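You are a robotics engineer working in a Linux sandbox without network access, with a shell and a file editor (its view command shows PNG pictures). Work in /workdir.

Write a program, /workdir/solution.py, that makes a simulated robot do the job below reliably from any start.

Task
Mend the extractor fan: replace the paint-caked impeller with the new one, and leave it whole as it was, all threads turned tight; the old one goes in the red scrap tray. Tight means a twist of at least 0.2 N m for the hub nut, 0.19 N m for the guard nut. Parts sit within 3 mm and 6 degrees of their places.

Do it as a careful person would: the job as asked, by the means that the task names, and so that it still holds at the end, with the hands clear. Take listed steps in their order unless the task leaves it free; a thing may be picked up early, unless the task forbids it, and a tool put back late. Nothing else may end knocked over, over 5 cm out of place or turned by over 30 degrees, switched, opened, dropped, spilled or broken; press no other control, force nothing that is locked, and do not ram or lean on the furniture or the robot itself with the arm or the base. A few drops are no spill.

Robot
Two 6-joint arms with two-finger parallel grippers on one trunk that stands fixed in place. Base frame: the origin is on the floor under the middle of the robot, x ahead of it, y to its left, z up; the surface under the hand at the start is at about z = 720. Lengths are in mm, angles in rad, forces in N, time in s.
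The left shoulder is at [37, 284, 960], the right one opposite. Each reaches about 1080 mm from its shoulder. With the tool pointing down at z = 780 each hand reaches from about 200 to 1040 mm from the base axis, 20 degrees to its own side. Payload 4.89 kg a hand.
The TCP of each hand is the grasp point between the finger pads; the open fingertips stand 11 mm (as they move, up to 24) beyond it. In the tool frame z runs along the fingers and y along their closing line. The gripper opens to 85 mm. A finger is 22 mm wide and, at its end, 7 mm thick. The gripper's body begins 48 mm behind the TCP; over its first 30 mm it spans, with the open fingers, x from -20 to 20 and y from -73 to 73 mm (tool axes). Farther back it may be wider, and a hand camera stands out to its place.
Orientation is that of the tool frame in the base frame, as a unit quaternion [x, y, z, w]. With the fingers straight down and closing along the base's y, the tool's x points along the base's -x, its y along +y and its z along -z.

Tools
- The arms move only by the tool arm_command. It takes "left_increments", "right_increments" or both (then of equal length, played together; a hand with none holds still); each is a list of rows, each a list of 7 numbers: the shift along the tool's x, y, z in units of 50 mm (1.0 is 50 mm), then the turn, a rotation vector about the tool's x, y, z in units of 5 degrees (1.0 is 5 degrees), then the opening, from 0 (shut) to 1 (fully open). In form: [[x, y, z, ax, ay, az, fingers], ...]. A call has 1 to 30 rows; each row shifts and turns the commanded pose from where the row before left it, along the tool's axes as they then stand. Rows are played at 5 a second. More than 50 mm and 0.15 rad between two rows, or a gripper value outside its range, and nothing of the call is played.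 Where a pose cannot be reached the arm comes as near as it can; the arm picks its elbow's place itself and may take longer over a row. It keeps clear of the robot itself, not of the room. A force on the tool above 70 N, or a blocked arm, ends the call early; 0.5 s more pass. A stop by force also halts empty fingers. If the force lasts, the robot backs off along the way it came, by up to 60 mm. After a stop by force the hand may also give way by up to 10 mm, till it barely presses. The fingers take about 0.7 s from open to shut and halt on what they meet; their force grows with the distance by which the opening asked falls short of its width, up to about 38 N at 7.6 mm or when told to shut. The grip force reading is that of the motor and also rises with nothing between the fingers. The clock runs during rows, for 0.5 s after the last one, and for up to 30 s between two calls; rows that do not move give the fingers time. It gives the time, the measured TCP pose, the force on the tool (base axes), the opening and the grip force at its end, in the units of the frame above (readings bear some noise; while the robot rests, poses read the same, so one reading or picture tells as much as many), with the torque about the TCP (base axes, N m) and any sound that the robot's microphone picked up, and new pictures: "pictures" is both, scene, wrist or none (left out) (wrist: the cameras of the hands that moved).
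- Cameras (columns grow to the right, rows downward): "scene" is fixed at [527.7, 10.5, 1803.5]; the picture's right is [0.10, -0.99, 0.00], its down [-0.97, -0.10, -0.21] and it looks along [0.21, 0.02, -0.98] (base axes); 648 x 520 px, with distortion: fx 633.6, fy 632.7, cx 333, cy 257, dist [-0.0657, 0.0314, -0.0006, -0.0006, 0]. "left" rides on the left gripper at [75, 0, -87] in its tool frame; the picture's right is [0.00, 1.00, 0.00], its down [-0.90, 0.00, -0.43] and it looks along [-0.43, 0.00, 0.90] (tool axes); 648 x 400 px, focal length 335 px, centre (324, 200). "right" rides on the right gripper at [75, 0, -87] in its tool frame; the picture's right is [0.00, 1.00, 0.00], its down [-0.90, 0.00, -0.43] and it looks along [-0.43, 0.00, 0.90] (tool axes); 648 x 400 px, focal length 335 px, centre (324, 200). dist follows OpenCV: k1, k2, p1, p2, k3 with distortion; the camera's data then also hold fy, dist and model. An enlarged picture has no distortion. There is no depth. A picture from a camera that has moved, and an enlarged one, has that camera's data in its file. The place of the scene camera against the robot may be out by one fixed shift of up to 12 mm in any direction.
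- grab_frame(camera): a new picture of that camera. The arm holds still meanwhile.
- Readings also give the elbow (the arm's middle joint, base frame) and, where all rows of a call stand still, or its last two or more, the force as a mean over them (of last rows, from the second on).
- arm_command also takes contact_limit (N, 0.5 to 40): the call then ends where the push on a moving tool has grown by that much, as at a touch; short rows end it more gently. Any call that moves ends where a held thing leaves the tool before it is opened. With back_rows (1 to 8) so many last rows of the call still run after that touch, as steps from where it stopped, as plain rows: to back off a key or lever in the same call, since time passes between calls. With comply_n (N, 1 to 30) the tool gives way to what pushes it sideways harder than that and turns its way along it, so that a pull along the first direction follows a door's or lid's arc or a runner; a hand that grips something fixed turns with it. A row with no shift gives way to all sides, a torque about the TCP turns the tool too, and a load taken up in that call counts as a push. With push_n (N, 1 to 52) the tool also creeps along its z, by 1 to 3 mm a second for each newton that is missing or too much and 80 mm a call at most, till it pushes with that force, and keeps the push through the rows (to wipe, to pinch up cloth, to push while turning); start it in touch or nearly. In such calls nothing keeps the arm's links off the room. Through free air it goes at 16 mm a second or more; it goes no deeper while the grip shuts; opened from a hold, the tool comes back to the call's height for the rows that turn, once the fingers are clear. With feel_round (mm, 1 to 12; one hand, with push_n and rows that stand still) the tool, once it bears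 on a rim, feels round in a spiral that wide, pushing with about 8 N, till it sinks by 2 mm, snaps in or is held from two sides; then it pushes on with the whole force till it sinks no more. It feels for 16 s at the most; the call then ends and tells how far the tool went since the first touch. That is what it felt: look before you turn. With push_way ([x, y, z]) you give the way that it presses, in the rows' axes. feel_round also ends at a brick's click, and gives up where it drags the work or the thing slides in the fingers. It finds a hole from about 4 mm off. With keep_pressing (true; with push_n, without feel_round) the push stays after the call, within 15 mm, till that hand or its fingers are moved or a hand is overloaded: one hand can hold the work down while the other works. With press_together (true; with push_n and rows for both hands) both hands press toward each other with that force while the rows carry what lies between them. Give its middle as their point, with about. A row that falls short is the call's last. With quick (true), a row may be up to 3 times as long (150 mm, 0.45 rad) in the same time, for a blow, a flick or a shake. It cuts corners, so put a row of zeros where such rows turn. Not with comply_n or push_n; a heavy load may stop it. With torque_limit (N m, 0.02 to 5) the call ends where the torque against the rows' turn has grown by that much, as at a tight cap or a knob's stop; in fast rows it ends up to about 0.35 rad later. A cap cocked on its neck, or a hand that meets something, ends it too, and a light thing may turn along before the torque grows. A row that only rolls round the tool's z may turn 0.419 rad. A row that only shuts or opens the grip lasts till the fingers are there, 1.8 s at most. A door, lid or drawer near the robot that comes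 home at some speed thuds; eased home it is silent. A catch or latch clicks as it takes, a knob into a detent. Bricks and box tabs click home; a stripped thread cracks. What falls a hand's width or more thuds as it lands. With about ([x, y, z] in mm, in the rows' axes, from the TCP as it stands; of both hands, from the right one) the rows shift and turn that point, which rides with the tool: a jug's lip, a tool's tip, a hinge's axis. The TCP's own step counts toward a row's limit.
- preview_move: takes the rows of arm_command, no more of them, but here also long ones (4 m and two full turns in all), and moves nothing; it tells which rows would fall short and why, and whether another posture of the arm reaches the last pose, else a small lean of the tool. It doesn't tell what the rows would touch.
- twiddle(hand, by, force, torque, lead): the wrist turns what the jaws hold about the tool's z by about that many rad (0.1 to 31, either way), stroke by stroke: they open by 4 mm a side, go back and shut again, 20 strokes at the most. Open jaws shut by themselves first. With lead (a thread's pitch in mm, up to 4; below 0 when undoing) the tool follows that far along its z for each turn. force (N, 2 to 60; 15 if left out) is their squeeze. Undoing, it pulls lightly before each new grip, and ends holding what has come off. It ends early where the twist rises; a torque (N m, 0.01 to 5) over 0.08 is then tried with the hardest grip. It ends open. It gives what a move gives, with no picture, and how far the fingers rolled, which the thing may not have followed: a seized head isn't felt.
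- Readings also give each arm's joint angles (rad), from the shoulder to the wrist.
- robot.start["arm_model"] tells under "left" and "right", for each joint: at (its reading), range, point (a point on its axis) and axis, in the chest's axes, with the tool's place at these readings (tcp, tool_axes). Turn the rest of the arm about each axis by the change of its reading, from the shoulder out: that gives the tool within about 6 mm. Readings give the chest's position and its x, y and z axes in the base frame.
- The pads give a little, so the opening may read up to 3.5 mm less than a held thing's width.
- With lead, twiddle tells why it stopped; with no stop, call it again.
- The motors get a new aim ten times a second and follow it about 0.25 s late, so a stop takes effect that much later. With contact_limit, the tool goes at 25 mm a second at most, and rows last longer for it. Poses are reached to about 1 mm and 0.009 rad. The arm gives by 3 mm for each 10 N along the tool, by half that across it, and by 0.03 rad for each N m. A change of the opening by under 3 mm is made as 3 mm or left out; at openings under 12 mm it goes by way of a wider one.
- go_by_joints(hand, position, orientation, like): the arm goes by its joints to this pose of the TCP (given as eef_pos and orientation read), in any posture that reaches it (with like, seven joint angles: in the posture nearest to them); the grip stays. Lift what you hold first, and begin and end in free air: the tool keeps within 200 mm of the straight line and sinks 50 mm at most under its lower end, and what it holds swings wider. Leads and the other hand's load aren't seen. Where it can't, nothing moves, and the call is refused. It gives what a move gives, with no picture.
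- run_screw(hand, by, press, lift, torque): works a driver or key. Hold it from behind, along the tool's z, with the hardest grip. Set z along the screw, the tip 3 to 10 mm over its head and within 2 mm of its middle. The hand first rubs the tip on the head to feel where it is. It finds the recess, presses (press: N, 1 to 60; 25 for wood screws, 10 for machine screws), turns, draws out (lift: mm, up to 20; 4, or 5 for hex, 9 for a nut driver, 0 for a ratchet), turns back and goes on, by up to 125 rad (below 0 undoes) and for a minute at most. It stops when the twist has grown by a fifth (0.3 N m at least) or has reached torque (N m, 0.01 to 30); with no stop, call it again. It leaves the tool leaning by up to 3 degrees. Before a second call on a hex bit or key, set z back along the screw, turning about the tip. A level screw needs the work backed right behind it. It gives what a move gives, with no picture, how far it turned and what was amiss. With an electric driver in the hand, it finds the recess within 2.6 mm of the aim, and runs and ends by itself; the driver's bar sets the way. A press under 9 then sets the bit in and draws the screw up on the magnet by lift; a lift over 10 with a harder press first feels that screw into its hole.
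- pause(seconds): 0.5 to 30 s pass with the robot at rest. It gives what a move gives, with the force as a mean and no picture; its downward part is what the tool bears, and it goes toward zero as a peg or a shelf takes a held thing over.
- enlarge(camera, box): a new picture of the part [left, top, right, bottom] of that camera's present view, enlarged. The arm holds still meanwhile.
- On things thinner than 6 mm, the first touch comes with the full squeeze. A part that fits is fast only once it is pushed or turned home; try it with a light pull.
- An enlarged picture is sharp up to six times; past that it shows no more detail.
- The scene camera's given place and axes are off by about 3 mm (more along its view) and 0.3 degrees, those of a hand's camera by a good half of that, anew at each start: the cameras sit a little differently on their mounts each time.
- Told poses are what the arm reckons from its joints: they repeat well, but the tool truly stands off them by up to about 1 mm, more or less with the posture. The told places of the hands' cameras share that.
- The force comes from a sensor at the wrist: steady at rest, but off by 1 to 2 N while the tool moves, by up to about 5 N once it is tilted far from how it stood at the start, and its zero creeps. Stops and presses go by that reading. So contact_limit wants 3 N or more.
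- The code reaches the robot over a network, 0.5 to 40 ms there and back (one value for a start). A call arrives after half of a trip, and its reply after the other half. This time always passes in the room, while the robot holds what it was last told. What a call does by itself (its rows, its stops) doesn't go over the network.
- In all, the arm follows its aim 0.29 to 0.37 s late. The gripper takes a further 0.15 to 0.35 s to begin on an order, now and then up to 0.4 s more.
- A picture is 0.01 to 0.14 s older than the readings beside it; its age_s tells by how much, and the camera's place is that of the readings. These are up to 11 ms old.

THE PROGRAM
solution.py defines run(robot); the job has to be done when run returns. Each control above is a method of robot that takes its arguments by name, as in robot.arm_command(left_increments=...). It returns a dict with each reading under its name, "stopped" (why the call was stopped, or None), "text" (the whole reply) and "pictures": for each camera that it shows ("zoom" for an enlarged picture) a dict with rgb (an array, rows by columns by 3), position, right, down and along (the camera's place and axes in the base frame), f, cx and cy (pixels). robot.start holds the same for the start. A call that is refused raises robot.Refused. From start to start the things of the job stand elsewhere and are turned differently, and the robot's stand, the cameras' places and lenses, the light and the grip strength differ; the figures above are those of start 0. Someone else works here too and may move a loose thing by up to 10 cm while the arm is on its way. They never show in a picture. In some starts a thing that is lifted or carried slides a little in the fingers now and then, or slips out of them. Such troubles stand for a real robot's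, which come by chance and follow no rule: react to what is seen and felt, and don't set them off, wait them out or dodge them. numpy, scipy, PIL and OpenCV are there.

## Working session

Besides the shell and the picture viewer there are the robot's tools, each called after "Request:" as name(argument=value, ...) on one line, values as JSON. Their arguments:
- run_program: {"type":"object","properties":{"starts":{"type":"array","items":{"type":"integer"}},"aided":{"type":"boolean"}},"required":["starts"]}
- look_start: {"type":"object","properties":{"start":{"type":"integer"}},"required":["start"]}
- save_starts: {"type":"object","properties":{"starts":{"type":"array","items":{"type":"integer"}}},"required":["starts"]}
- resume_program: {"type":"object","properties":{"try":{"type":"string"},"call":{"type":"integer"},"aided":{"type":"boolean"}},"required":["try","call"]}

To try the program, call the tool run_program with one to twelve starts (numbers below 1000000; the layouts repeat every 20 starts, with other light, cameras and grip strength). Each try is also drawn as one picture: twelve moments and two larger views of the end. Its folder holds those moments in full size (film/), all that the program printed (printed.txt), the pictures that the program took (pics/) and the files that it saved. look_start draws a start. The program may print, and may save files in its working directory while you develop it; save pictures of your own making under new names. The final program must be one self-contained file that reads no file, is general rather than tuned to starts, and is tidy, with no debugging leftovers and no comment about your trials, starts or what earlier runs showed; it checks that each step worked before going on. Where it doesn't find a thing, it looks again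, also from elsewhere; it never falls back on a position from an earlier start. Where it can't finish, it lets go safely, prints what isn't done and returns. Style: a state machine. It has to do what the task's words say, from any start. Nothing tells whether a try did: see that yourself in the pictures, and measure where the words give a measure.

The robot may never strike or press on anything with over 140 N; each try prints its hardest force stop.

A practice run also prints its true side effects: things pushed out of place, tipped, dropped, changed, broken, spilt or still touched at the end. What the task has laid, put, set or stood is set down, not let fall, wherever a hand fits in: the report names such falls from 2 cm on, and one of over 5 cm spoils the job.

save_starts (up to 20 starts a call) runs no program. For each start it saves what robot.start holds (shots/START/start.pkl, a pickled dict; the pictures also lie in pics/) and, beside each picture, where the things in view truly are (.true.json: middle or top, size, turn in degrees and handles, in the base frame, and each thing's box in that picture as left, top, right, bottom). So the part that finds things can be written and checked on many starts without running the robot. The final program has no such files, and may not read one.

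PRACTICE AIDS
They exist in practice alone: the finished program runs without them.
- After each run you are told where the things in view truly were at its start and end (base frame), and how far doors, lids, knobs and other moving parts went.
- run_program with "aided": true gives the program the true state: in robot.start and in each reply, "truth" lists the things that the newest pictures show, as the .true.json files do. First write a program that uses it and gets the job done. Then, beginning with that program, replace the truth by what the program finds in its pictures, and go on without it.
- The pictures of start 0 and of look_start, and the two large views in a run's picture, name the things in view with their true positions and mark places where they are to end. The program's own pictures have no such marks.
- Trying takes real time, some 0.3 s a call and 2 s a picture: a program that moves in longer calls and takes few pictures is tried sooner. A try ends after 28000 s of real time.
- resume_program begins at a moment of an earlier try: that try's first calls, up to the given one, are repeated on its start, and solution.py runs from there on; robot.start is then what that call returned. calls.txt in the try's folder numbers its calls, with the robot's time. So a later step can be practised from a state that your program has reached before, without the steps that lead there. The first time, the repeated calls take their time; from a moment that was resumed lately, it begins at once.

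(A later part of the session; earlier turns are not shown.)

Request:
run_program(starts=[55,56,57,58,59,60,61,62,63,64,65,66], aided=true)

```text
start 55: the program ran to its end; ended at 1104 s after 695 calls; force stops 0; side effects: none; picture: runs/027_start55/film.png
truly, at the start (base frame, mm): new impeller middle [702.0, 300.0, 740.0], turned -99.0 degrees; fan guard middle [825.0, -95.0, 811.0], turned -90.0 degrees; hub nut middle [825.0, -95.0, 788.0], turned -90.0 degrees; guard nut middle [825.0, -9.0, 813.0], turned -90.0 degrees; guard nut middle [825.0, -181.0, 813.0], turned -90.0 degrees; paint-caked impeller middle [825.0, -98.0, 768.0], turned -90.0 degrees; fan scrap top [903.0, 251.0, 732.0], turned -90.0 degrees; red scrap tray middle [903.0, 251.0, 743.0], turned -90.0 degrees; fan housing middle [825.0, -95.0, 770.0], turned -90.0 degrees; extractor fan board middle [825.0, -95.0, 724.0], turned -90.0 degrees
truly, at the end (base frame, mm): new impeller middle [825.0, -99.0, 768.0], turned -90.0 degrees; fan guard middle [825.0, -96.0, 811.0], turned -90.0 degrees; guard nut middle [825.0, -9.0, 813.0], turned 171.0 degrees; guard nut middle [825.0, -181.0, 813.0], turned 147.0 degrees; paint-caked impeller middle [903.0, 247.0, 744.0], turned -96.0 degrees; fan scrap top [903.0, 251.0, 732.0], turned -90.0 degrees
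The fan is mended.

start 56: the program ran to its end; ended at 1148 s after 727 calls; force stops 0; side effects: none; picture: runs/027_start56/film.png
truly, at the start (base frame, mm): new impeller middle [722.0, 247.0, 740.0], turned -17.0 degrees; fan guard middle [825.0, -145.0, 811.0], turned -90.0 degrees; hub nut middle [825.0, -145.0, 788.0], turned -90.0 degrees; guard nut middle [825.0, -59.0, 813.0], turned -90.0 degrees; guard nut middle [825.0, -231.0, 813.0], turned -90.0 degrees; paint-caked impeller middle [825.0, -148.0, 768.0], turned -90.0 degrees; fan scrap top [903.0, 201.0, 732.0], turned -90.0 degrees; fan housing middle [825.0, -145.0, 770.0], turned -90.0 degrees; extractor fan board middle [825.0, -145.0, 724.0], turned -90.0 degrees
truly, at the end (base frame, mm): new impeller middle [828.0, -146.0, 768.0], turned -23.0 degrees; fan guard middle [825.0, -145.0, 811.0], turned -90.0 degrees; guard nut middle [825.0, -59.0, 813.0], turned -160.0 degrees; guard nut middle [825.0, -231.0, 813.0], turned -165.0 degrees; paint-caked impeller middle [904.0, 198.0, 744.0], turned -89.0 degrees; fan scrap top [903.0, 201.0, 732.0], turned -90.0 degrees
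While trying to fetch the new impeller: the new impeller slipped out of the fingers.
The fan is mended.

start 57: the program ran to its end; ended at 1187 s after 766 calls; force stops 0; side effects: none; picture: runs/027_start57/film.png
truly, at the start (base frame, mm): new impeller middle [695.0, 90.0, 740.0], turned 159.0 degrees; fan guard middle [825.0, -195.0, 811.0], turned -90.0 degrees; hub nut middle [825.0, -195.0, 788.0], turned -90.0 degrees; guard nut middle [825.0, -109.0, 813.0], turned -90.0 degrees; guard nut middle [825.0, -281.0, 813.0], turned -90.0 degrees; paint-caked impeller middle [825.0, -198.0, 768.0], turned -90.0 degrees; fan scrap top [903.0, 151.0, 732.0], turned -90.0 degrees; fan housing middle [825.0, -195.0, 770.0], turned -90.0 degrees
truly, at the end (base frame, mm): new impeller middle [823.0, -192.0, 768.0], turned 126.0 degrees; fan guard middle [825.0, -195.0, 811.0], turned -90.0 degrees; hub nut middle [825.0, -195.0, 788.0], turned 164.0 degrees; guard nut middle [825.0, -109.0, 813.0], turned -148.0 degrees; guard nut middle [824.0, -281.0, 813.0], turned 13.0 degrees; paint-caked impeller middle [902.0, 147.0, 744.0], turned -79.0 degrees; fan scrap top [903.0, 151.0, 732.0], turned -90.0 degrees
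While trying to tighten the second guard nut: the second guard nut slipped out of the fingers.
While trying to tighten the second guard nut: the second guard nut slipped out of the fingers.
The fan is mended.

start 58: the program ran to its end; ended at 1144 s after 726 calls; force stops 0; side effects: none; picture: runs/027_start58/film.png
truly, at the start (base frame, mm): new impeller middle [601.0, 230.0, 738.0], turned 93.0 degrees; fan guard middle [775.0, -145.0, 811.0], turned -90.0 degrees; hub nut middle [775.0, -145.0, 788.0], turned -90.0 degrees; guard nut middle [775.0, -59.0, 813.0], turned -90.0 degrees; guard nut middle [775.0, -231.0, 813.0], turned -90.0 degrees; paint-caked impeller middle [775.0, -148.0, 768.0], turned -90.0 degrees; fan scrap top [853.0, 201.0, 732.0], turned -90.0 degrees; fan housing middle [775.0, -145.0, 770.0], turned -90.0 degrees; extractor fan board middle [775.0, -145.0, 724.0], turned -90.0 degrees
truly, at the end (base frame, mm): new impeller middle [772.0, -142.0, 768.0], turned 126.0 degrees; fan guard middle [774.0, -145.0, 811.0], turned -90.0 degrees; guard nut middle [775.0, -59.0, 813.0], turned -174.0 degrees; guard nut middle [775.0, -231.0, 813.0], turned 172.0 degrees; paint-caked impeller middle [853.0, 198.0, 744.0], turned -90.0 degrees; fan scrap top [853.0, 201.0, 732.0], turned -90.0 degrees; red scrap tray middle [853.0, 201.0, 743.0], turned -90.0 degrees
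While trying to put on the new impeller: the new impeller slipped out of the fingers.
The fan is mended.

start 59: the program ran to its end; ended at 1214 s after 751 calls; force stops 0; side effects: none; picture: runs/027_start59/film.png
truly, at the start (base frame, mm): new impeller middle [672.0, 168.0, 740.0], turned 104.0 degrees; fan guard middle [775.0, -145.0, 811.0], turned -90.0 degrees; hub nut middle [775.0, -145.0, 788.0], turned -90.0 degrees; guard nut middle [775.0, -59.0, 813.0], turned -90.0 degrees; guard nut middle [775.0, -231.0, 813.0], turned -90.0 degrees; paint-caked impeller middle [775.0, -148.0, 768.0], turned -90.0 degrees; fan scrap top [853.0, 201.0, 732.0], turned -90.0 degrees; fan housing middle [775.0, -145.0, 770.0], turned -90.0 degrees; extractor fan board middle [775.0, -145.0, 724.0], turned -90.0 degrees; red scrap tray middle [853.0, 201.0, 743.0], turned -90.0 degrees
truly, at the end (base frame, mm): new impeller middle [774.0, -142.0, 768.0], turned 126.0 degrees; fan guard middle [775.0, -145.0, 811.0], turned -90.0 degrees; hub nut middle [775.0, -145.0, 788.0], turned 166.0 degrees; guard nut middle [775.0, -59.0, 813.0], turned 162.0 degrees; guard nut middle [775.0, -231.0, 813.0], turned 157.0 degrees; paint-caked impeller middle [854.0, 196.0, 744.0], turned -84.0 degrees; fan scrap top [853.0, 201.0, 732.0], turned -90.0 degrees; red scrap tray middle [853.0, 201.0, 743.0], turned -90.0 degrees
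While trying to take off the old impeller: the old impeller slipped out of the fingers.
While trying to put on the new impeller: the new impeller slid in the fingers.
The fan is mended.

start 60: the program ran to its end; ended at 1122 s after 700 calls; force stops 0; side effects: none; picture: runs/027_start60/film.png
truly, at the start (base frame, mm): new impeller middle [703.0, 179.0, 740.0], turned 105.0 degrees; fan guard middle [825.0, -95.0, 811.0], turned -90.0 degrees; hub nut middle [825.0, -95.0, 788.0], turned -90.0 degrees; guard nut middle [825.0, -9.0, 813.0], turned -90.0 degrees; guard nut middle [825.0, -181.0, 813.0], turned -90.0 degrees; paint-caked impeller middle [825.0, -98.0, 768.0], turned -90.0 degrees; fan scrap top [903.0, 251.0, 732.0], turned -90.0 degrees; red scrap tray middle [903.0, 251.0, 743.0], turned -90.0 degrees
truly, at the end (base frame, mm): new impeller middle [823.0, -92.0, 768.0], turned 126.0 degrees; fan guard middle [825.0, -95.0, 811.0], turned -90.0 degrees; hub nut middle [825.0, -95.0, 788.0], turned -175.0 degrees; guard nut middle [825.0, -9.0, 813.0], turned -171.0 degrees; guard nut middle [825.0, -181.0, 813.0], turned 175.0 degrees; paint-caked impeller middle [903.0, 248.0, 744.0], turned -91.0 degrees; fan scrap top [903.0, 251.0, 732.0], turned -90.0 degrees
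The fan is mended.

start 61: the program ran to its end; ended at 1097 s after 704 calls; force stops 0; side effects: none; picture: runs/027_start61/film.png
truly, at the start (base frame, mm): new impeller middle [708.0, 250.0, 740.0], turned -173.0 degrees; fan guard middle [825.0, -45.0, 811.0], turned -90.0 degrees; hub nut middle [825.0, -45.0, 788.0], turned -90.0 degrees; guard nut middle [825.0, 41.0, 813.0], turned -90.0 degrees; guard nut middle [825.0, -131.0, 813.0], turned -90.0 degrees; paint-caked impeller middle [825.0, -48.0, 768.0], turned -90.0 degrees; fan scrap top [903.0, 301.0, 732.0], turned -90.0 degrees; red scrap tray middle [903.0, 301.0, 743.0], turned -90.0 degrees; fan housing middle [825.0, -45.0, 770.0], turned -90.0 degrees; extractor fan board middle [825.0, -45.0, 724.0], turned -90.0 degrees
truly, at the end (base frame, mm): new impeller middle [821.0, -46.0, 768.0], turned -162.0 degrees; fan guard middle [825.0, -45.0, 811.0], turned -90.0 degrees; guard nut middle [825.0, 41.0, 813.0], turned -176.0 degrees; guard nut middle [825.0, -131.0, 813.0], turned 177.0 degrees; paint-caked impeller middle [903.0, 297.0, 744.0], turned -91.0 degrees; fan scrap top [903.0, 301.0, 732.0], turned -90.0 degrees
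The fan is mended.

start 62: the program ran to its end; ended at 1191 s after 728 calls; force stops 0; side effects: none; picture: runs/027_start62/film.png
truly, at the start (base frame, mm): new impeller middle [699.0, 166.0, 740.0], turned -53.0 degrees; fan guard middle [825.0, -95.0, 811.0], turned -90.0 degrees; hub nut middle [825.0, -95.0, 788.0], turned -90.0 degrees; guard nut middle [825.0, -9.0, 813.0], turned -90.0 degrees; guard nut middle [825.0, -181.0, 813.0], turned -90.0 degrees; paint-caked impeller middle [825.0, -98.0, 768.0], turned -90.0 degrees; fan scrap top [903.0, 251.0, 732.0], turned -90.0 degrees; fan housing middle [825.0, -95.0, 770.0], turned -90.0 degrees; extractor fan board middle [825.0, -95.0, 724.0], turned -90.0 degrees; red scrap tray middle [903.0, 251.0, 743.0], turned -90.0 degrees
truly, at the end (base frame, mm): new impeller middle [828.0, -96.0, 768.0], turned -18.0 degrees; fan guard middle [825.0, -95.0, 811.0], turned -90.0 degrees; hub nut middle [825.0, -95.0, 788.0], turned -130.0 degrees; guard nut middle [825.0, -9.0, 813.0], turned 146.0 degrees; guard nut middle [825.0, -181.0, 813.0], turned -161.0 degrees; paint-caked impeller middle [903.0, 247.0, 744.0], turned -91.0 degrees; fan scrap top [903.0, 251.0, 732.0], turned -90.0 degrees
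While trying to tighten the first guard nut: the first guard nut slipped out of the fingers.
The fan is mended.

start 63: the program ran to its end; ended at 1176 s after 722 calls; force stops 0; side effects: none; picture: runs/027_start63/film.png
truly, at the start (base frame, mm): new impeller middle [647.0, 290.0, 738.0], turned 66.0 degrees; fan guard middle [825.0, -45.0, 811.0], turned -90.0 degrees; guard nut middle [825.0, 41.0, 813.0], turned -90.0 degrees; guard nut middle [825.0, -131.0, 813.0], turned -90.0 degrees; paint-caked impeller middle [825.0, -48.0, 768.0], turned -90.0 degrees; fan scrap top [903.0, 301.0, 732.0], turned -90.0 degrees; fan housing middle [825.0, -45.0, 770.0], turned -90.0 degrees; extractor fan board middle [825.0, -45.0, 724.0], turned -90.0 degrees
truly, at the end (base frame, mm): new impeller middle [826.0, -42.0, 768.0], turned 54.0 degrees; fan guard middle [825.0, -45.0, 811.0], turned -90.0 degrees; guard nut middle [824.0, 41.0, 813.0], turned -174.0 degrees; guard nut middle [825.0, -131.0, 813.0], turned 159.0 degrees; paint-caked impeller middle [904.0, 298.0, 744.0], turned -85.0 degrees; fan scrap top [903.0, 301.0, 732.0], turned -90.0 degrees
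While trying to put on the guard: the guard slid in the fingers.
The fan is mended.

start 64: the program ran to its end; ended at 1161 s after 700 calls; force stops 0; side effects: none; picture: runs/027_start64/film.png
truly, at the start (base frame, mm): new impeller middle [632.0, 289.0, 740.0], turned -125.0 degrees; fan guard middle [775.0, -145.0, 811.0], turned -90.0 degrees; hub nut middle [775.0, -145.0, 788.0], turned -90.0 degrees; guard nut middle [775.0, -59.0, 813.0], turned -90.0 degrees; guard nut middle [775.0, -231.0, 813.0], turned -90.0 degrees; paint-caked impeller middle [775.0, -148.0, 768.0], turned -90.0 degrees; fan scrap top [853.0, 201.0, 732.0], turned -90.0 degrees; fan housing middle [775.0, -145.0, 770.0], turned -90.0 degrees; extractor fan board middle [775.0, -145.0, 724.0], turned -90.0 degrees
truly, at the end (base frame, mm): new impeller middle [775.0, -148.0, 768.0], turned -90.0 degrees; fan guard middle [775.0, -145.0, 811.0], turned -90.0 degrees; guard nut middle [775.0, -59.0, 813.0], turned -175.0 degrees; guard nut middle [775.0, -231.0, 813.0], turned 171.0 degrees; paint-caked impeller middle [853.0, 197.0, 744.0], turned -89.0 degrees; fan scrap top [853.0, 201.0, 732.0], turned -90.0 degrees; red scrap tray middle [853.0, 201.0, 743.0], turned -90.0 degrees
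The fan is mended.

start 65: the program ran to its end; ended at 1126 s after 704 calls; force stops 0; side effects: none; picture: runs/027_start65/film.png
truly, at the start (base frame, mm): new impeller middle [630.0, 143.0, 740.0], turned 158.0 degrees; fan guard middle [775.0, -145.0, 811.0], turned -90.0 degrees; hub nut middle [775.0, -145.0, 788.0], turned -90.0 degrees; guard nut middle [775.0, -59.0, 813.0], turned -90.0 degrees; guard nut middle [775.0, -231.0, 813.0], turned -90.0 degrees; paint-caked impeller middle [775.0, -148.0, 768.0], turned -90.0 degrees; fan scrap top [853.0, 201.0, 732.0], turned -90.0 degrees; fan housing middle [775.0, -145.0, 770.0], turned -90.0 degrees; extractor fan board middle [775.0, -145.0, 724.0], turned -90.0 degrees; red scrap tray middle [853.0, 201.0, 743.0], turned -90.0 degrees
truly, at the end (base frame, mm): new impeller middle [773.0, -142.0, 768.0], turned 126.0 degrees; fan guard middle [775.0, -146.0, 811.0], turned -91.0 degrees; hub nut middle [775.0, -145.0, 788.0], turned 180.0 degrees; guard nut middle [775.0, -59.0, 813.0], turned 178.0 degrees; guard nut middle [775.0, -231.0, 813.0], turned 172.0 degrees; paint-caked impeller middle [853.0, 197.0, 744.0], turned -89.0 degrees; fan scrap top [853.0, 201.0, 732.0], turned -90.0 degrees; red scrap tray middle [853.0, 201.0, 743.0], turned -90.0 degrees
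The fan is mended.

start 66: the program ran to its end; ended at 1151 s after 726 calls; force stops 0; side effects: none; picture: runs/027_start66/film.png
truly, at the start (base frame, mm): new impeller middle [639.0, 203.0, 740.0], turned 12.0 degrees; fan guard middle [775.0, -145.0, 811.0], turned -90.0 degrees; hub nut middle [775.0, -145.0, 788.0], turned -90.0 degrees; guard nut middle [775.0, -59.0, 813.0], turned -90.0 degrees; guard nut middle [775.0, -231.0, 813.0], turned -90.0 degrees; paint-caked impeller middle [775.0, -148.0, 768.0], turned -90.0 degrees; fan scrap top [853.0, 201.0, 732.0], turned -90.0 degrees; fan housing middle [775.0, -145.0, 770.0], turned -90.0 degrees; extractor fan board middle [775.0, -145.0, 724.0], turned -90.0 degrees; red scrap tray middle [853.0, 201.0, 743.0], turned -90.0 degrees
truly, at the end (base frame, mm): new impeller middle [777.0, -143.0, 768.0], turned 54.0 degrees; fan guard middle [775.0, -145.0, 811.0], turned -90.0 degrees; hub nut middle [775.0, -145.0, 788.0], turned -179.0 degrees; guard nut middle [775.0, -59.0, 813.0], turned -177.0 degrees; guard nut middle [775.0, -231.0, 813.0], turned 161.0 degrees; paint-caked impeller middle [853.0, 198.0, 744.0], turned -90.0 degrees; fan scrap top [853.0, 201.0, 732.0], turned -90.0 degrees; red scrap tray middle [853.0, 201.0, 743.0], turned -90.0 degrees
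While trying to fetch the new impeller: the new impeller slipped out of the fingers.
The fan is mended.
```

```bash
cd /workdir; ls; wc -l src/*.py; cat build.sh; cat src/a_geometry.py src/b_shapes.py
```

```text
__pycache__
build.sh
dev2.py
devlib.py
drift.py
e1.py
e10.py
e2.py
e3.py
e4.py
e5.py
e6.py
e7.py
e8.py
e9.py
edit.py
exp
k2.py
k3.py
kin.py
mk.sh
mont.py
my
ortho.py
pics
runs
shots
solution.py
src
src_022
start0
t1.py
t2.py
t3.py
t4.py
tri.py
vt.py
   78 src/a_geometry.py
  127 src/b_shapes.py
  221 src/c_vision.py
  176 src/d_arm.py
  519 src/e_job.py
   96 src/z_dev.py
 1217 total
#!/bin/bash
# ./build.sh final | dev [extra python line]
cd /workdir
cat src/a_*.py src/b_*.py src/c_*.py src/d_*.py src/e_*.py > solution.py
if [ "$1" = dev ]; then cat src/z_dev.py >> solution.py; echo "$2" >> solution.py; fi
python3 -m py_compile solution.py && python3 -m pyflakes solution.py 2>/dev/null | head
from contextlib import suppress
from dataclasses import dataclass
from functools import partial

import cv2
import numpy as np
from scipy.ndimage import maximum_filter1d
from scipy.optimize import least_squares
from scipy.spatial.transform import Rotation

# ---------------------------------------------------------------------------------------------
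# Geometry. Poses are 4 x 4 matrices; lengths are in mm and angles in degrees.
# ---------------------------------------------------------------------------------------------

inv = np.linalg.inv


def shift(x=0.0, y=0.0, z=0.0):
    pose = np.eye(4)
    pose[:3, 3] = x, y, z
    return pose


def turn(x=0.0, y=0.0, z=0.0):
    pose = np.eye(4)
    pose[:3, :3] = Rotation.from_rotvec([x, y, z], degrees=True).as_matrix()
    return pose


def nudge(six):
    return shift(*six[:3]) @ turn(*six[3:])


def place(pose):
    return pose[:3, 3].copy()


def rotvec(pose):
    return Rotation.from_matrix(pose[:3, :3]).as_rotvec(degrees=True)


def heading(pose):
    return np.degrees(np.arctan2(pose[1, 0], pose[0, 0]))


def tilt(pose):
    return np.degrees(np.arccos(np.clip(pose[2, 2], -1, 1)))


def level(pose):
    return shift(*place(pose)) @ turn(z=heading(pose))


def apply(pose, points):
    return np.asarray(points, float) @ pose[:3, :3].T + pose[:3, 3]


def apart(a, b):
    """Distance between two poses as seen from above."""
    return np.hypot(*(a[:2, 3] - b[:2, 3]))


def line(start, goal, pace):
    """Poses from after start up to goal, at most pace and 8 degrees apart."""
    offset, swing = place(goal) - place(start), rotvec(inv(start) @ goal)
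    count = int(max(np.linalg.norm(offset) / pace, np.linalg.norm(swing) / 8)) + 1
    return [shift(*offset * share) @ start @ turn(*swing * share)
            for share in np.arange(1, count + 1) / count]


def wrap(angle, period=360.0):
    return (angle + period / 2) % period - period / 2


def unit(vectors):
    return vectors / np.maximum(np.linalg.norm(vectors, axis=-1, keepdims=True), 1e-9)


# ---------------------------------------------------------------------------------------------
# Shapes. Each part has its origin under its middle, on what it stands on.
# ---------------------------------------------------------------------------------------------

STUD_SPAN = 86.0
PLATE_TOP = 4.0
RING_TOP, STUD_TOP = 74.0, 83.0
MOTOR_TOP, SHAFT_TOP = 28.0, 59.0
TAB_TOP, BOSS_TOP = 3.0, 18.0
NUT_TOP, KNURL, HUB_TOP = 16.0, 11.0, 24.0
BORE, COLLAR = 3.3, 8.0
TRAY_FLOOR, TRAY_TOP = 4.0, 30.0
UPRIGHT, UPSIDE_DOWN, ON_SIDE = range(3)


def circle(radius, z, count, x=0.0):
    """Edge points as rows of place and direction."""
    angle = np.linspace(0, 2 * np.pi, count, endpoint=False)
    cos, sin, zero = np.cos(angle), np.sin(angle), np.zeros(count)
    return np.column_stack([x + radius * cos, radius * sin, zero + z, -sin, cos, zero])


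def chain(corners, spacing):
    corners = np.array(corners, float)
    rows = []
    for start, end in zip(corners, corners[1:]):
        count = max(1, round(np.linalg.norm(end - start) / spacing))
        rows += [[*(start + (end - start) * (i + 0.5) / count), *unit(end - start)]
                 for i in range(count)]
    return np.array(rows)


def moved(pose, edges):
    return np.hstack([apply(pose, edges[:, :3]), edges[:, 3:] @ pose[:3, :3].T])


def repeated(edges, count):
    return np.vstack([moved(turn(z=360 * i / count), edges) for i in range(count)])


class Shape:
    """The edges of a part, and upright cylinders (x, radius, top) of it that may hide them."""

    def __init__(self, edges, period, solids=()):
        self.edges = np.vstack(edges)
        self.period = period
        self.solids = solids
        self.radius = np.hypot(*self.edges[:, :2].T).max()

    def shown_to(self, eye):
        points = self.edges[:, :3]
        ray = eye - points
        shown = np.ones(len(points), bool)
        for x, radius, top in self.solids:
            rise = np.clip((top - points[:, 2]) / np.maximum(ray[:, 2], 1), 0, 1)
            path = points[:, :2] + np.linspace(0, 1, 12)[:, None, None] * rise[:, None] * ray[:, :2]
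            inside = (np.linalg.norm(path - [x, 0], axis=2) < radius).any(axis=0)
            shown &= ~(inside & (points[:, 2] < top - 2))
        return shown


class LyingNut(Shape):
    """A nut on its side, collar towards -x. Only its outline shows well, which moves with the eye."""

    def __init__(self, radius):
        self.drums = [(radius + 0.8, 0.5, KNURL - 0.5), (COLLAR, KNURL - 1, NUT_TOP)]
        self.axis = shift(KNURL / 2, 0, radius) @ turn(y=-90)
        edges = [part for r, low, high in self.drums for part in (
            circle(r, low, 36), circle(r, high, 36), repeated(chain([(r, 0, low), (r, 0, high)], 2), 24))]
        super().__init__([moved(self.axis, np.vstack(edges))], 360)

    def shown_to(self, eye):
        points = apply(inv(self.axis), self.edges[:, :3])
        rays = unit(apply(inv(self.axis), eye) - points)
        x, y, z = (points + np.arange(-28, 28, 0.7)[:, None, None] * rays).T
        inside = [(np.hypot(x, y) < r - 0.12) & (z > low) & (z < high) for r, low, high in self.drums]
        return ~np.any(inside, axis=(0, 2))


def stray(shape, a, b):
    """How far the edges of a shape lie apart between two poses, at the most."""
    points = shape.edges[:, :3] if shape.period else [[0, 0, 0], [0, 0, NUT_TOP]]
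    return np.linalg.norm(apply(a, points) - apply(b, points), axis=1).max()


def blade_edges():
    half = [(20, 8.6), (49.6, 18.1), (52, 18.3), (55, 17.5), (58.4, 14.5), (60.8, 8.9), (62.1, 2)]
    outline = half + [(u, -v) for u, v in reversed(half)]
    return repeated(chain([(u, v, 8.6 + 0.28 * v) for u, v in outline], 6), 5)


def box_edges(x, y, z, corner):
    return repeated(np.vstack([chain([(x, corner - y, z), (x, y - corner, z)], 6),
                               chain([(x - corner, y, z), (corner - x, y, z)], 6)]), 2)


def nut_edges(radius):
    return np.vstack([circle(BORE, NUT_TOP, 24), circle(radius, NUT_TOP, 36)])


def nut_postures(radius):
    """A nut standing on its collar, as it should; upside down; and on its side."""
    underside = [circle(BORE, NUT_TOP, 24), circle(COLLAR, NUT_TOP, 28), circle(radius, KNURL, 36)]
    return [Shape([nut_edges(radius)], None), Shape(underside, None, [(0, COLLAR + 0.5, NUT_TOP)]),
            LyingNut(radius)]


def on_studs(edges, z):
    return repeated(moved(shift(STUD_SPAN, 0, z), edges), 2)


PLATE_EDGES = box_edges(100, 80, PLATE_TOP, 3)
TAB_EDGES = np.vstack([circle(4.0, 0, 20),
                       chain([(-10, 9.8, 0), (12, 9.8, 0), (12, -9.8, 0), (-10, -9.8, 0)], 4)])
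HOUSING_SOLIDS = [(0, 76, RING_TOP + 5), (STUD_SPAN, 16, RING_TOP + 10),
                  (-STUD_SPAN, 16, RING_TOP + 10)]

CLOSED_FAN = Shape([PLATE_EDGES, on_studs(nut_edges(12.0), RING_TOP + TAB_TOP)], 180, HOUSING_SOLIDS)
BASE_PLATE = Shape([PLATE_EDGES], 180, HOUSING_SOLIDS)
GUARD = Shape([on_studs(TAB_EDGES, TAB_TOP - 0.6), circle(20, BOSS_TOP - 1.6, 40)], 180,
              [(0, 21, BOSS_TOP)])
GUARD_NUT, HUB_NUT = nut_postures(12.0), nut_postures(12.9)
IMPELLER = Shape([blade_edges(), circle(4.3, HUB_TOP, 24), circle(19, HUB_TOP, 40)], 72,
                 [(0, 20, HUB_TOP)])
TRAY = Shape([box_edges(82, 82, TRAY_TOP, 12)], 90)
```

```bash
cd /workdir; cat src/c_vision.py src/d_arm.py
```

```text
# ---------------------------------------------------------------------------------------------
# Vision: a coarse search for a shape on a level plane, then a fit of its edges in the picture.
# ---------------------------------------------------------------------------------------------

MOUNT_SLACK = (2, 2, 2, 0.25, 0.25, 0.25)
FREE = (5, 5, 5, 6, 6, 4)
ROUGH = (5, 5, 5, 1, 1, 3)
FLAT = (3, 3, 0.01, 0.01, 0.01, 2)
SNUG = (1.5, 1.5, 0.2, 0.3, 0.3, 3)
AGREEMENT = 0.6     # the share of a shape's edges that has to bear out a fit
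BRIGHTNESS_AND_HUE = np.array([[1 / 3, 1 / 3, 1 / 3], [0.8, -0.8, 0], [0, -0.8, 0.8]], np.float32)


def finger_reach(gap):
    """How far the fingertips stand beyond the TCP at this opening."""
    return np.interp(gap, [0, 26, 38, 47, 60, 85], [24.3, 23.8, 22.8, 21.4, 18.9, 11])


def finger_outlines(tip, half):
    """Pad, finger and knuckle, each as its half width and its corners in the tool's y and z."""
    return [(11, [(half - 1, tip), (half + 8, tip), (half - 1, tip - 42), (half + 8, tip - 42)]),
            (7, [(half, tip - 11), (half + 14, tip - 11), (half + 16, tip - 42), (half, tip - 42)]),
            (15, [(half - 1, tip - 42), (half + 20, tip - 39), (65, -62), (12 + half / 2, -62)])]


def told_camera(picture):
    camera = shift(*picture["position"])
    axes = np.column_stack([picture[name] for name in ("right", "down", "along")])
    camera[:3, :3] = Rotation.from_matrix(axes).as_matrix()
    return camera


class View:
    """A hand camera's picture, with the camera's pose and a mask of what the fingers hide."""

    def __init__(self, picture, tool, gap, mount):
        self.rgb = np.asarray(picture["rgb"], np.float32)
        self.image = cv2.GaussianBlur(self.rgb @ BRIGHTNESS_AND_HUE.T, (0, 0), 0.8)
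        self.focal = picture["f"]
        self.centre = np.array([picture["cx"], picture["cy"]]) - 0.5
        self.tool, self.camera = tool, tool @ mount
        self.world = inv(self.camera)
        self.open = np.ones(self.rgb.shape[:2], np.float32)
        for x, corners in finger_outlines(finger_reach(gap), gap / 2):
            for side in (1, -1):
                self.cover(apply(tool, [(u, side * y, z) for y, z in corners for u in (x, -x)]))

    def cover(self, points):
        """Mask what a convex body with these corners hides."""
        cv2.fillConvexPoly(self.open, cv2.convexHull(self.project(points).astype(np.int32)), 0)

    def is_red(self, points):
        pixels = self.project(points)[None]
        red, green, blue = self.sample(self.rgb, pixels)[self.shows(pixels)].sum(axis=0)
        return bool(red > 1.5 * max(green, blue))

    def project(self, points):
        local = apply(self.world, points)
        return self.focal * local[..., :2] / np.maximum(local[..., 2:], 1) + self.centre

    @staticmethod
    def sample(image, pixels):
        return cv2.remap(image, pixels.astype(np.float32), None, cv2.INTER_LINEAR)

    def shows(self, pixels):
        return self.sample(self.open, pixels) > 0.99

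    def scale(self, points):
        """Pixels to the mm at these points."""
        return self.focal / np.maximum(apply(self.world, points)[..., 2], 1)

    def edge_map(self, centre, count, cell):
        """Edge directions (as doubled angles) on a level grid about centre, and what is in view."""
        steps = (np.arange(2 * count + 1) - count) * cell
        grid = centre + np.stack(np.broadcast_arrays(steps[:, None], steps, 0.0), axis=-1)
        pixels = self.project(grid)
        blur = max(0.5 * cell * self.scale(centre), 0.3)
        flat = self.sample(cv2.GaussianBlur(self.image, (0, 0), blur), pixels)
        flat /= np.maximum(cv2.blur(flat[..., :1], (5, 5))[..., None], 0) + 25
        dx, dy = (cv2.Sobel(flat, -1, *order, scale=1 / 8) for order in ((0, 1), (1, 0)))
        xx, yy, xy = (dx * dx).sum(-1), (dy * dy).sum(-1), (dx * dy).sum(-1)
        shown = cv2.erode(self.shows(pixels).astype(np.float32), np.ones((3, 3)))
        weight = shown / (xx + yy + 0.02 ** 2)
        return (yy - xx) * weight, -2 * xy * weight, shown


def search(view, shape, near, radius, swing=180):
    """The best level poses of a shape within radius of a pose, turned by swing at the most."""
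    cell = float(np.clip(shape.radius / 20, 0.6, 2.0))
    reach, margin = int(radius / cell) + 1, int(shape.radius / cell) + 2
    heights = np.round(shape.edges[:, 2] / (2 * cell))
    maps = {h: view.edge_map(place(near) + [0, 0, shape.edges[heights == h, 2].mean()],
                             reach + margin, cell) for h in set(heights)}
    span = min(swing, shape.period / 2) if shape.period else 0
    turns = np.linspace(-span, span, 1 + 2 * round(np.radians(span) * shape.radius / (2.4 * cell)))
    size, sight = 2 * reach + 1, place(view.camera) - place(near)
    best, best_heading = np.full((size, size), -1.0), np.zeros((size, size))
    for angle in heading(near) + turns:
        edges = moved(turn(z=angle), shape.edges)
        ways = edges[:, 3:] - edges[:, 5:] * sight / sight[2]
        doubled = 2 * np.arctan2(ways[:, 1], ways[:, 0])
        total, seen = np.zeros((2, size, size), np.float32)
        shown = shape.shown_to(place(inv(shift(*place(near)) @ turn(z=angle)) @ view.camera))
        corners = np.round(edges[:, :2] / cell).astype(int) + margin
        for (i, j), h, way in zip(corners[shown], heights[shown], doubled[shown]):
            cos, sin, visible = (layer[i:i + size, j:j + size] for layer in maps[h])
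            total += cos * np.float32(np.cos(way)) + sin * np.float32(np.sin(way))
            seen += visible
        score = total / np.maximum(seen, 0.6 * shown.sum())
        best_heading[score > best] = angle
        best = np.maximum(best, score)
    found = []
    for _ in range(4):
        i, j = np.unravel_index(best.argmax(), best.shape)
        offset = shift((i - reach) * cell, (j - reach) * cell)
        found.append((best[i, j], offset @ shift(*place(near)) @ turn(z=best_heading[i, j])))
        cv2.circle(best, (int(j), int(i)), max(margin // 2, 3), -1, -1)
    return found


def triangulate(views, poses, height):
    """The last pose, moved to where the rays to a point at this height in each pose cross."""
    points = [apply(pose, [0, 0, height]) for pose in poses]
    rays = [unit(point - place(view.camera)) for view, point in zip(views, points)]
    across = [np.eye(3) - np.outer(ray, ray) for ray in rays]
    crossing = np.linalg.solve(sum(across), sum(a @ point for a, point in zip(across, points)))
    return shift(*crossing - points[-1]) @ poses[-1]


class Edges:
    """Where a view shows the edges of a shape, looked for within reach of a supposed pose."""

    def __init__(self, view, shape, pose, reach):
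        local = shape.edges[shape.shown_to(place(inv(pose) @ view.camera))]
        edges = moved(pose, local)
        pixels, scale = view.project(edges[:, :3]), view.scale(edges[:, :3])
        normal = unit(view.project(edges[:, :3] + 0.1 * edges[:, 3:]) - pixels)[:, ::-1] * [1, -1]
        span = max(reach * np.median(scale), 2.0)
        steps = np.arange(-span - 1, span + 1.01, 0.5)
        lines = pixels[:, None] + steps[:, None] * normal[:, None]
        beside = normal[:, None, ::-1] * [1, -1]
        profile = sum(view.sample(view.image, lines + k * beside) for k in (-1.5, 0, 1.5)) / 3
        slope = np.linalg.norm(profile[:, 2:] - profile[:, :-2], axis=-1)
        strength = slope / (profile[:, 1:-1, 0] + 25)
        peak = (slope[:, 1:-1] >= slope[:, :-2]) & (slope[:, 1:-1] > slope[:, 2:])
        merit = peak * np.sqrt(strength[:, 1:-1]) * np.exp(-(steps[2:-2] / span) ** 2)
        rows, at = np.arange(len(edges)), merit.argmax(axis=1) + 1
        before, top, after = (slope[rows, at + k] for k in (-1, 0, 1))
        fine = 0.25 * (after - before) / np.maximum(2 * top - before - after, 1e-6)
        visible = view.shows(lines).all(axis=1)
        keep = visible & (merit.max(axis=1) > 0.1)
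        self.view, self.visible, self.due = view, visible.sum(), len(local)
        self.points, self.normal, self.scale = local[keep, :3], normal[keep], scale[keep]
        self.pixels = pixels[keep] + (steps[at + 1] + fine)[keep, None] * normal[keep]
        self.noise = np.maximum(0.15, 0.4 / self.scale)

    def misfit(self, pose):
        """How far each edge lies from where this pose puts it, in units of its noise."""
        error = self.view.project(apply(pose, self.points)) - self.pixels
        return (error * self.normal).sum(axis=1) / self.scale / self.noise


def soften(misfit, width):
    """Residuals whose squares level off beyond width, so that stray edges count little."""
    return 0.5 * misfit / np.sqrt(1 + (misfit / width) ** 2)


def fit(views, shape, guess, slack, reaches=(2.5, 1.2, 0.7)):
    """The pose near a guess that suits the views best, and the share of edges that bear it out.

    slack holds the standard deviations of the guess: three shifts, three turns.
    """
    slack, change, pose = np.array(slack, float), np.zeros(6), guess
    for reach in reaches:
        found = [Edges(view, shape, pose, reach) for view in views]

        def residuals(trial):
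            trial_pose = guess @ nudge(trial * slack)
            return np.concatenate([soften(e.misfit(trial_pose), 2 * reach) for e in found] + [trial])

        change = least_squares(residuals, change, method="lm").x
        pose = guess @ nudge(change * slack)
    agreeing = sum((np.abs(edges.misfit(pose)) < 2.5).sum() for edges in found)
    return pose, agreeing / sum(max(edges.visible, 0.3 * edges.due) for edges in found)


def identify(views, shapes, near, height):
    """Which of some shapes close views show near a pose: its index, its pose and its share."""
    outcomes = []
    for index, shape in enumerate(shapes):
        scores, poses = zip(*(search(view, shape, near, 12)[0] for view in views))
        pose, share = fit(views, shape, triangulate(views, poses, height), FREE)
        outcomes.append((share + np.mean(scores) / 2, index, pose, share))
    return max(outcomes)[1:]


def calibrate(views, shape, guess, slack):
    """The correction of a camera's mount, and the pose of a shape, on which all views agree."""
    slack, change = np.concatenate([MOUNT_SLACK, slack]), np.zeros(12)

    def outcome(trial):
        return nudge((trial * slack)[:6]), guess @ nudge((trial * slack)[6:])

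    def apparent(trial):
        trim, pose = outcome(trial)
        return [view.tool @ inv(view.tool @ trim) @ pose for view in views]

    def misfits(trial):
        return np.concatenate([edges.misfit(pose) for edges, pose in zip(found, apparent(trial))])

    poses = [fit([view], shape, search(view, shape, guess, 12, 3)[0][1], ROUGH, (3, 1.2))[0]
             for view in views]
    for reach, width in ((0.8, 20), (2.0, 4), (0.8, 1.5)):
        found = [Edges(view, shape, pose, reach) for view, pose in zip(views, poses)]
        change = least_squares(lambda trial: np.append(soften(misfits(trial), width), trial),
                               change, method="lm").x
        poses = apparent(change)
    share = (np.abs(misfits(change)) < 2.5).sum() / max(sum(edges.visible for edges in found), 1)
    return *outcome(change), share


# ---------------------------------------------------------------------------------------------
# Parts and arms.
# ---------------------------------------------------------------------------------------------

DOWN = turn(y=180)
STROKE_END = 157.5
TOUCH, YIELD = 4.0, 1.0     # N


class Setback(Exception):
    """A step went wrong in a way that a fresh attempt may mend."""


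@dataclass(eq=False)
class Part:
    name: str
    postures: list              # the shapes that it may show, the proper one first
    top: float
    red: bool = None
    width: float = 0.0          # between the fingers
    depth: float = 0.0          # of the fingertips under its top
    seat: np.ndarray = None     # its place in the housing
    peg: float = 0.0            # top of the stud or shaft that it goes over, in the housing
    spot: tuple = None          # where it is put aside, from the fan
    seated: bool = False
    pose: np.ndarray = None     # where it was last known to be
    posture: int = 0

    @property
    def shape(self):
        return self.postures[self.posture]

    @property
    def height(self):
        """Of its highest point, over the floor."""
        return place(self.pose)[2] + self.top + self.shape.radius * np.sin(np.radians(tilt(self.pose)))

    def hull(self, pose):
        """Points of a body that encloses the part."""
        edges = self.shape.edges[:, :3] * [1, 1, 0]
        rim = circle(0.75 * self.shape.radius, 0, 16)[:, :3]
        foot = np.vstack([edges + 3 * unit(edges), rim])
        return apply(pose, np.vstack([foot, foot + [0, 0, self.top / 2], edges / 2 + [0, 0, self.top]]))


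class Arm:
    """An arm with its gripper and its camera.

    stance is the tool's orientation at work, heel how far its lowest point lies off its axis.
    """

    def __init__(self, robot, side, stance, heel, home):
        self.robot, self.side, self.stance, self.heel = robot, side, stance, heel
        self.reply = robot.start
        self.base = np.add(robot.start["chest position"], robot.start["arm_model"][side]["point"][0])
        self.home = shift(*home) @ stance
        self.aim = self.pose
        self.opening = 1.0
        self.mount = inv(self.pose) @ told_camera(robot.start["pictures"][side])
        self.finder = View(robot.start["pictures"][side], np.eye(4), self.gap, self.mount)
        self.load, self.held, self.span = None, None, None

    def reading(self, name):
        return self.reply[f"{self.side}_{name}"]

    @property
    def pose(self):
        pose = shift(*self.reading("eef_pos"))
        pose[:3, :3] = Rotation.from_quat(self.reading("orientation")).as_matrix()
        return pose

    @property
    def gap(self):
        return self.reading("finger_gap")

    @property
    def roll(self):
        return np.degrees(self.reading("joint angles")[-1])

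    @property
    def yaw(self):
        return heading(self.aim @ inv(self.stance))

    @property
    def torque(self):
        return self.reading("wrist_torque")[2]

    def pause(self):
        self.reply = self.robot.pause(seconds=0.5)

    def play(self, poses, **options):
        """Go through poses, one to a row; tells whether a limit in options ended the move."""
        poses = [self.aim] + [shift(*place(pose).round(1) - place(pose)) @ pose for pose in poses]
        steps = [inv(a) @ b for a, b in zip(poses, poses[1:])]
        rows = [[*(place(step) / 50).tolist(), *(rotvec(step) / 5).tolist(), float(self.opening)]
                for step in steps]
        for first in range(0, len(rows), 30):
            self.reply = self.robot.arm_command(
                **{f"{self.side}_increments": rows[first:first + 30]}, pictures="none", **options)
            if self.reply["stopped"]:
                break
        stopped = self.reply["stopped"]
        self.aim = self.pose if stopped or "comply_n" in options else poses[-1]
        if self.load:
            self.check_load(stopped)
        if stopped and not any(option.endswith("limit") for option in options):
            raise Setback(f"the {self.side} arm was {stopped}")
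        return bool(stopped)

    def check_load(self, stopped):
        part = self.load
        part.pose = self.pose @ self.held
        if stopped and "left the tool" in stopped:
            self.pause()
        if self.gap < self.span - 7:
            self.load, part.seated = None, False
            raise Setback(f"the {part.name} slipped out of the fingers")

    def move(self, *goals, pace=40.0, **options):
        """Go through the goals in straight lines, by at most pace in each row."""
        poses = [self.aim]
        for goal in goals:
            poses += line(poses[-1], goal, pace)
        return self.play(poses[1:], **options)

    def rise(self, height, **options):
        return self.move(shift(z=height) @ self.aim, **options)

    def settle(self, goal):
        """Come down on a goal several times, each time with the mean error so far taken out."""
        for count in (2, 3, 4):
            self.move(shift(z=8) @ goal, goal, pace=15)
            error = inv(self.aim) @ self.pose
            self.aim = self.aim @ nudge(np.append(place(error), rotvec(error)) / count)
        self.move(goal)

    def twist(self, angle, lead=0.0, **options):
        """Roll the wrist, clockwise as the tool looks, and advance by lead for each full turn."""
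        angles = np.linspace(0, angle, int(abs(angle) / 23) + 2)[1:]
        return self.play([self.aim @ shift(z=lead * a / 360) @ turn(z=a) for a in angles], **options)

    def roll_to(self, roll, lead=0.0, **options):
        return self.twist(roll - self.roll, lead, **options)

    def open(self, gap, **options):
        self.load, opening = None, min(gap / 85, 1.0)
        if opening != self.opening:
            self.opening = opening
            self.play([self.aim], **options)

    def shut_on(self, part):
        self.open(0, comply_n=YIELD)
        narrowest = NUT_TOP if part.posture == ON_SIDE else part.width
        if not narrowest - 5 < self.gap < part.width + 5:
            raise Setback(f"the fingers missed the {part.name}")
        self.load, self.held, self.span = part, inv(self.pose) @ part.pose, self.gap

    def look(self, part=None):
        """A view from the hand's camera; of a part, enlarged round its last known place."""
        self.pause()
        if part is None:
            picture = self.robot.grab_frame(camera=self.side)["pictures"][self.side]
        else:
            middle = apply(inv(self.pose) @ part.pose, [0, 0, part.top])
            half = (part.shape.radius + 14) * self.finder.scale(middle) * np.array([1.62, 1])
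            size = np.array(self.finder.open.shape[::-1])
            half = np.minimum(half, size / 2)
            centre = np.clip(self.finder.project(middle), half, size - half)
            box = [int(edge) for edge in (*(centre - half), *(centre + half))]
            picture = self.robot.enlarge(camera=self.side, box=box)["pictures"]["zoom"]
        view = View(picture, self.pose, self.gap, self.mount)
        if self.load and self.load is not part:
            view.cover(self.load.hull(self.load.pose))
        return view
```

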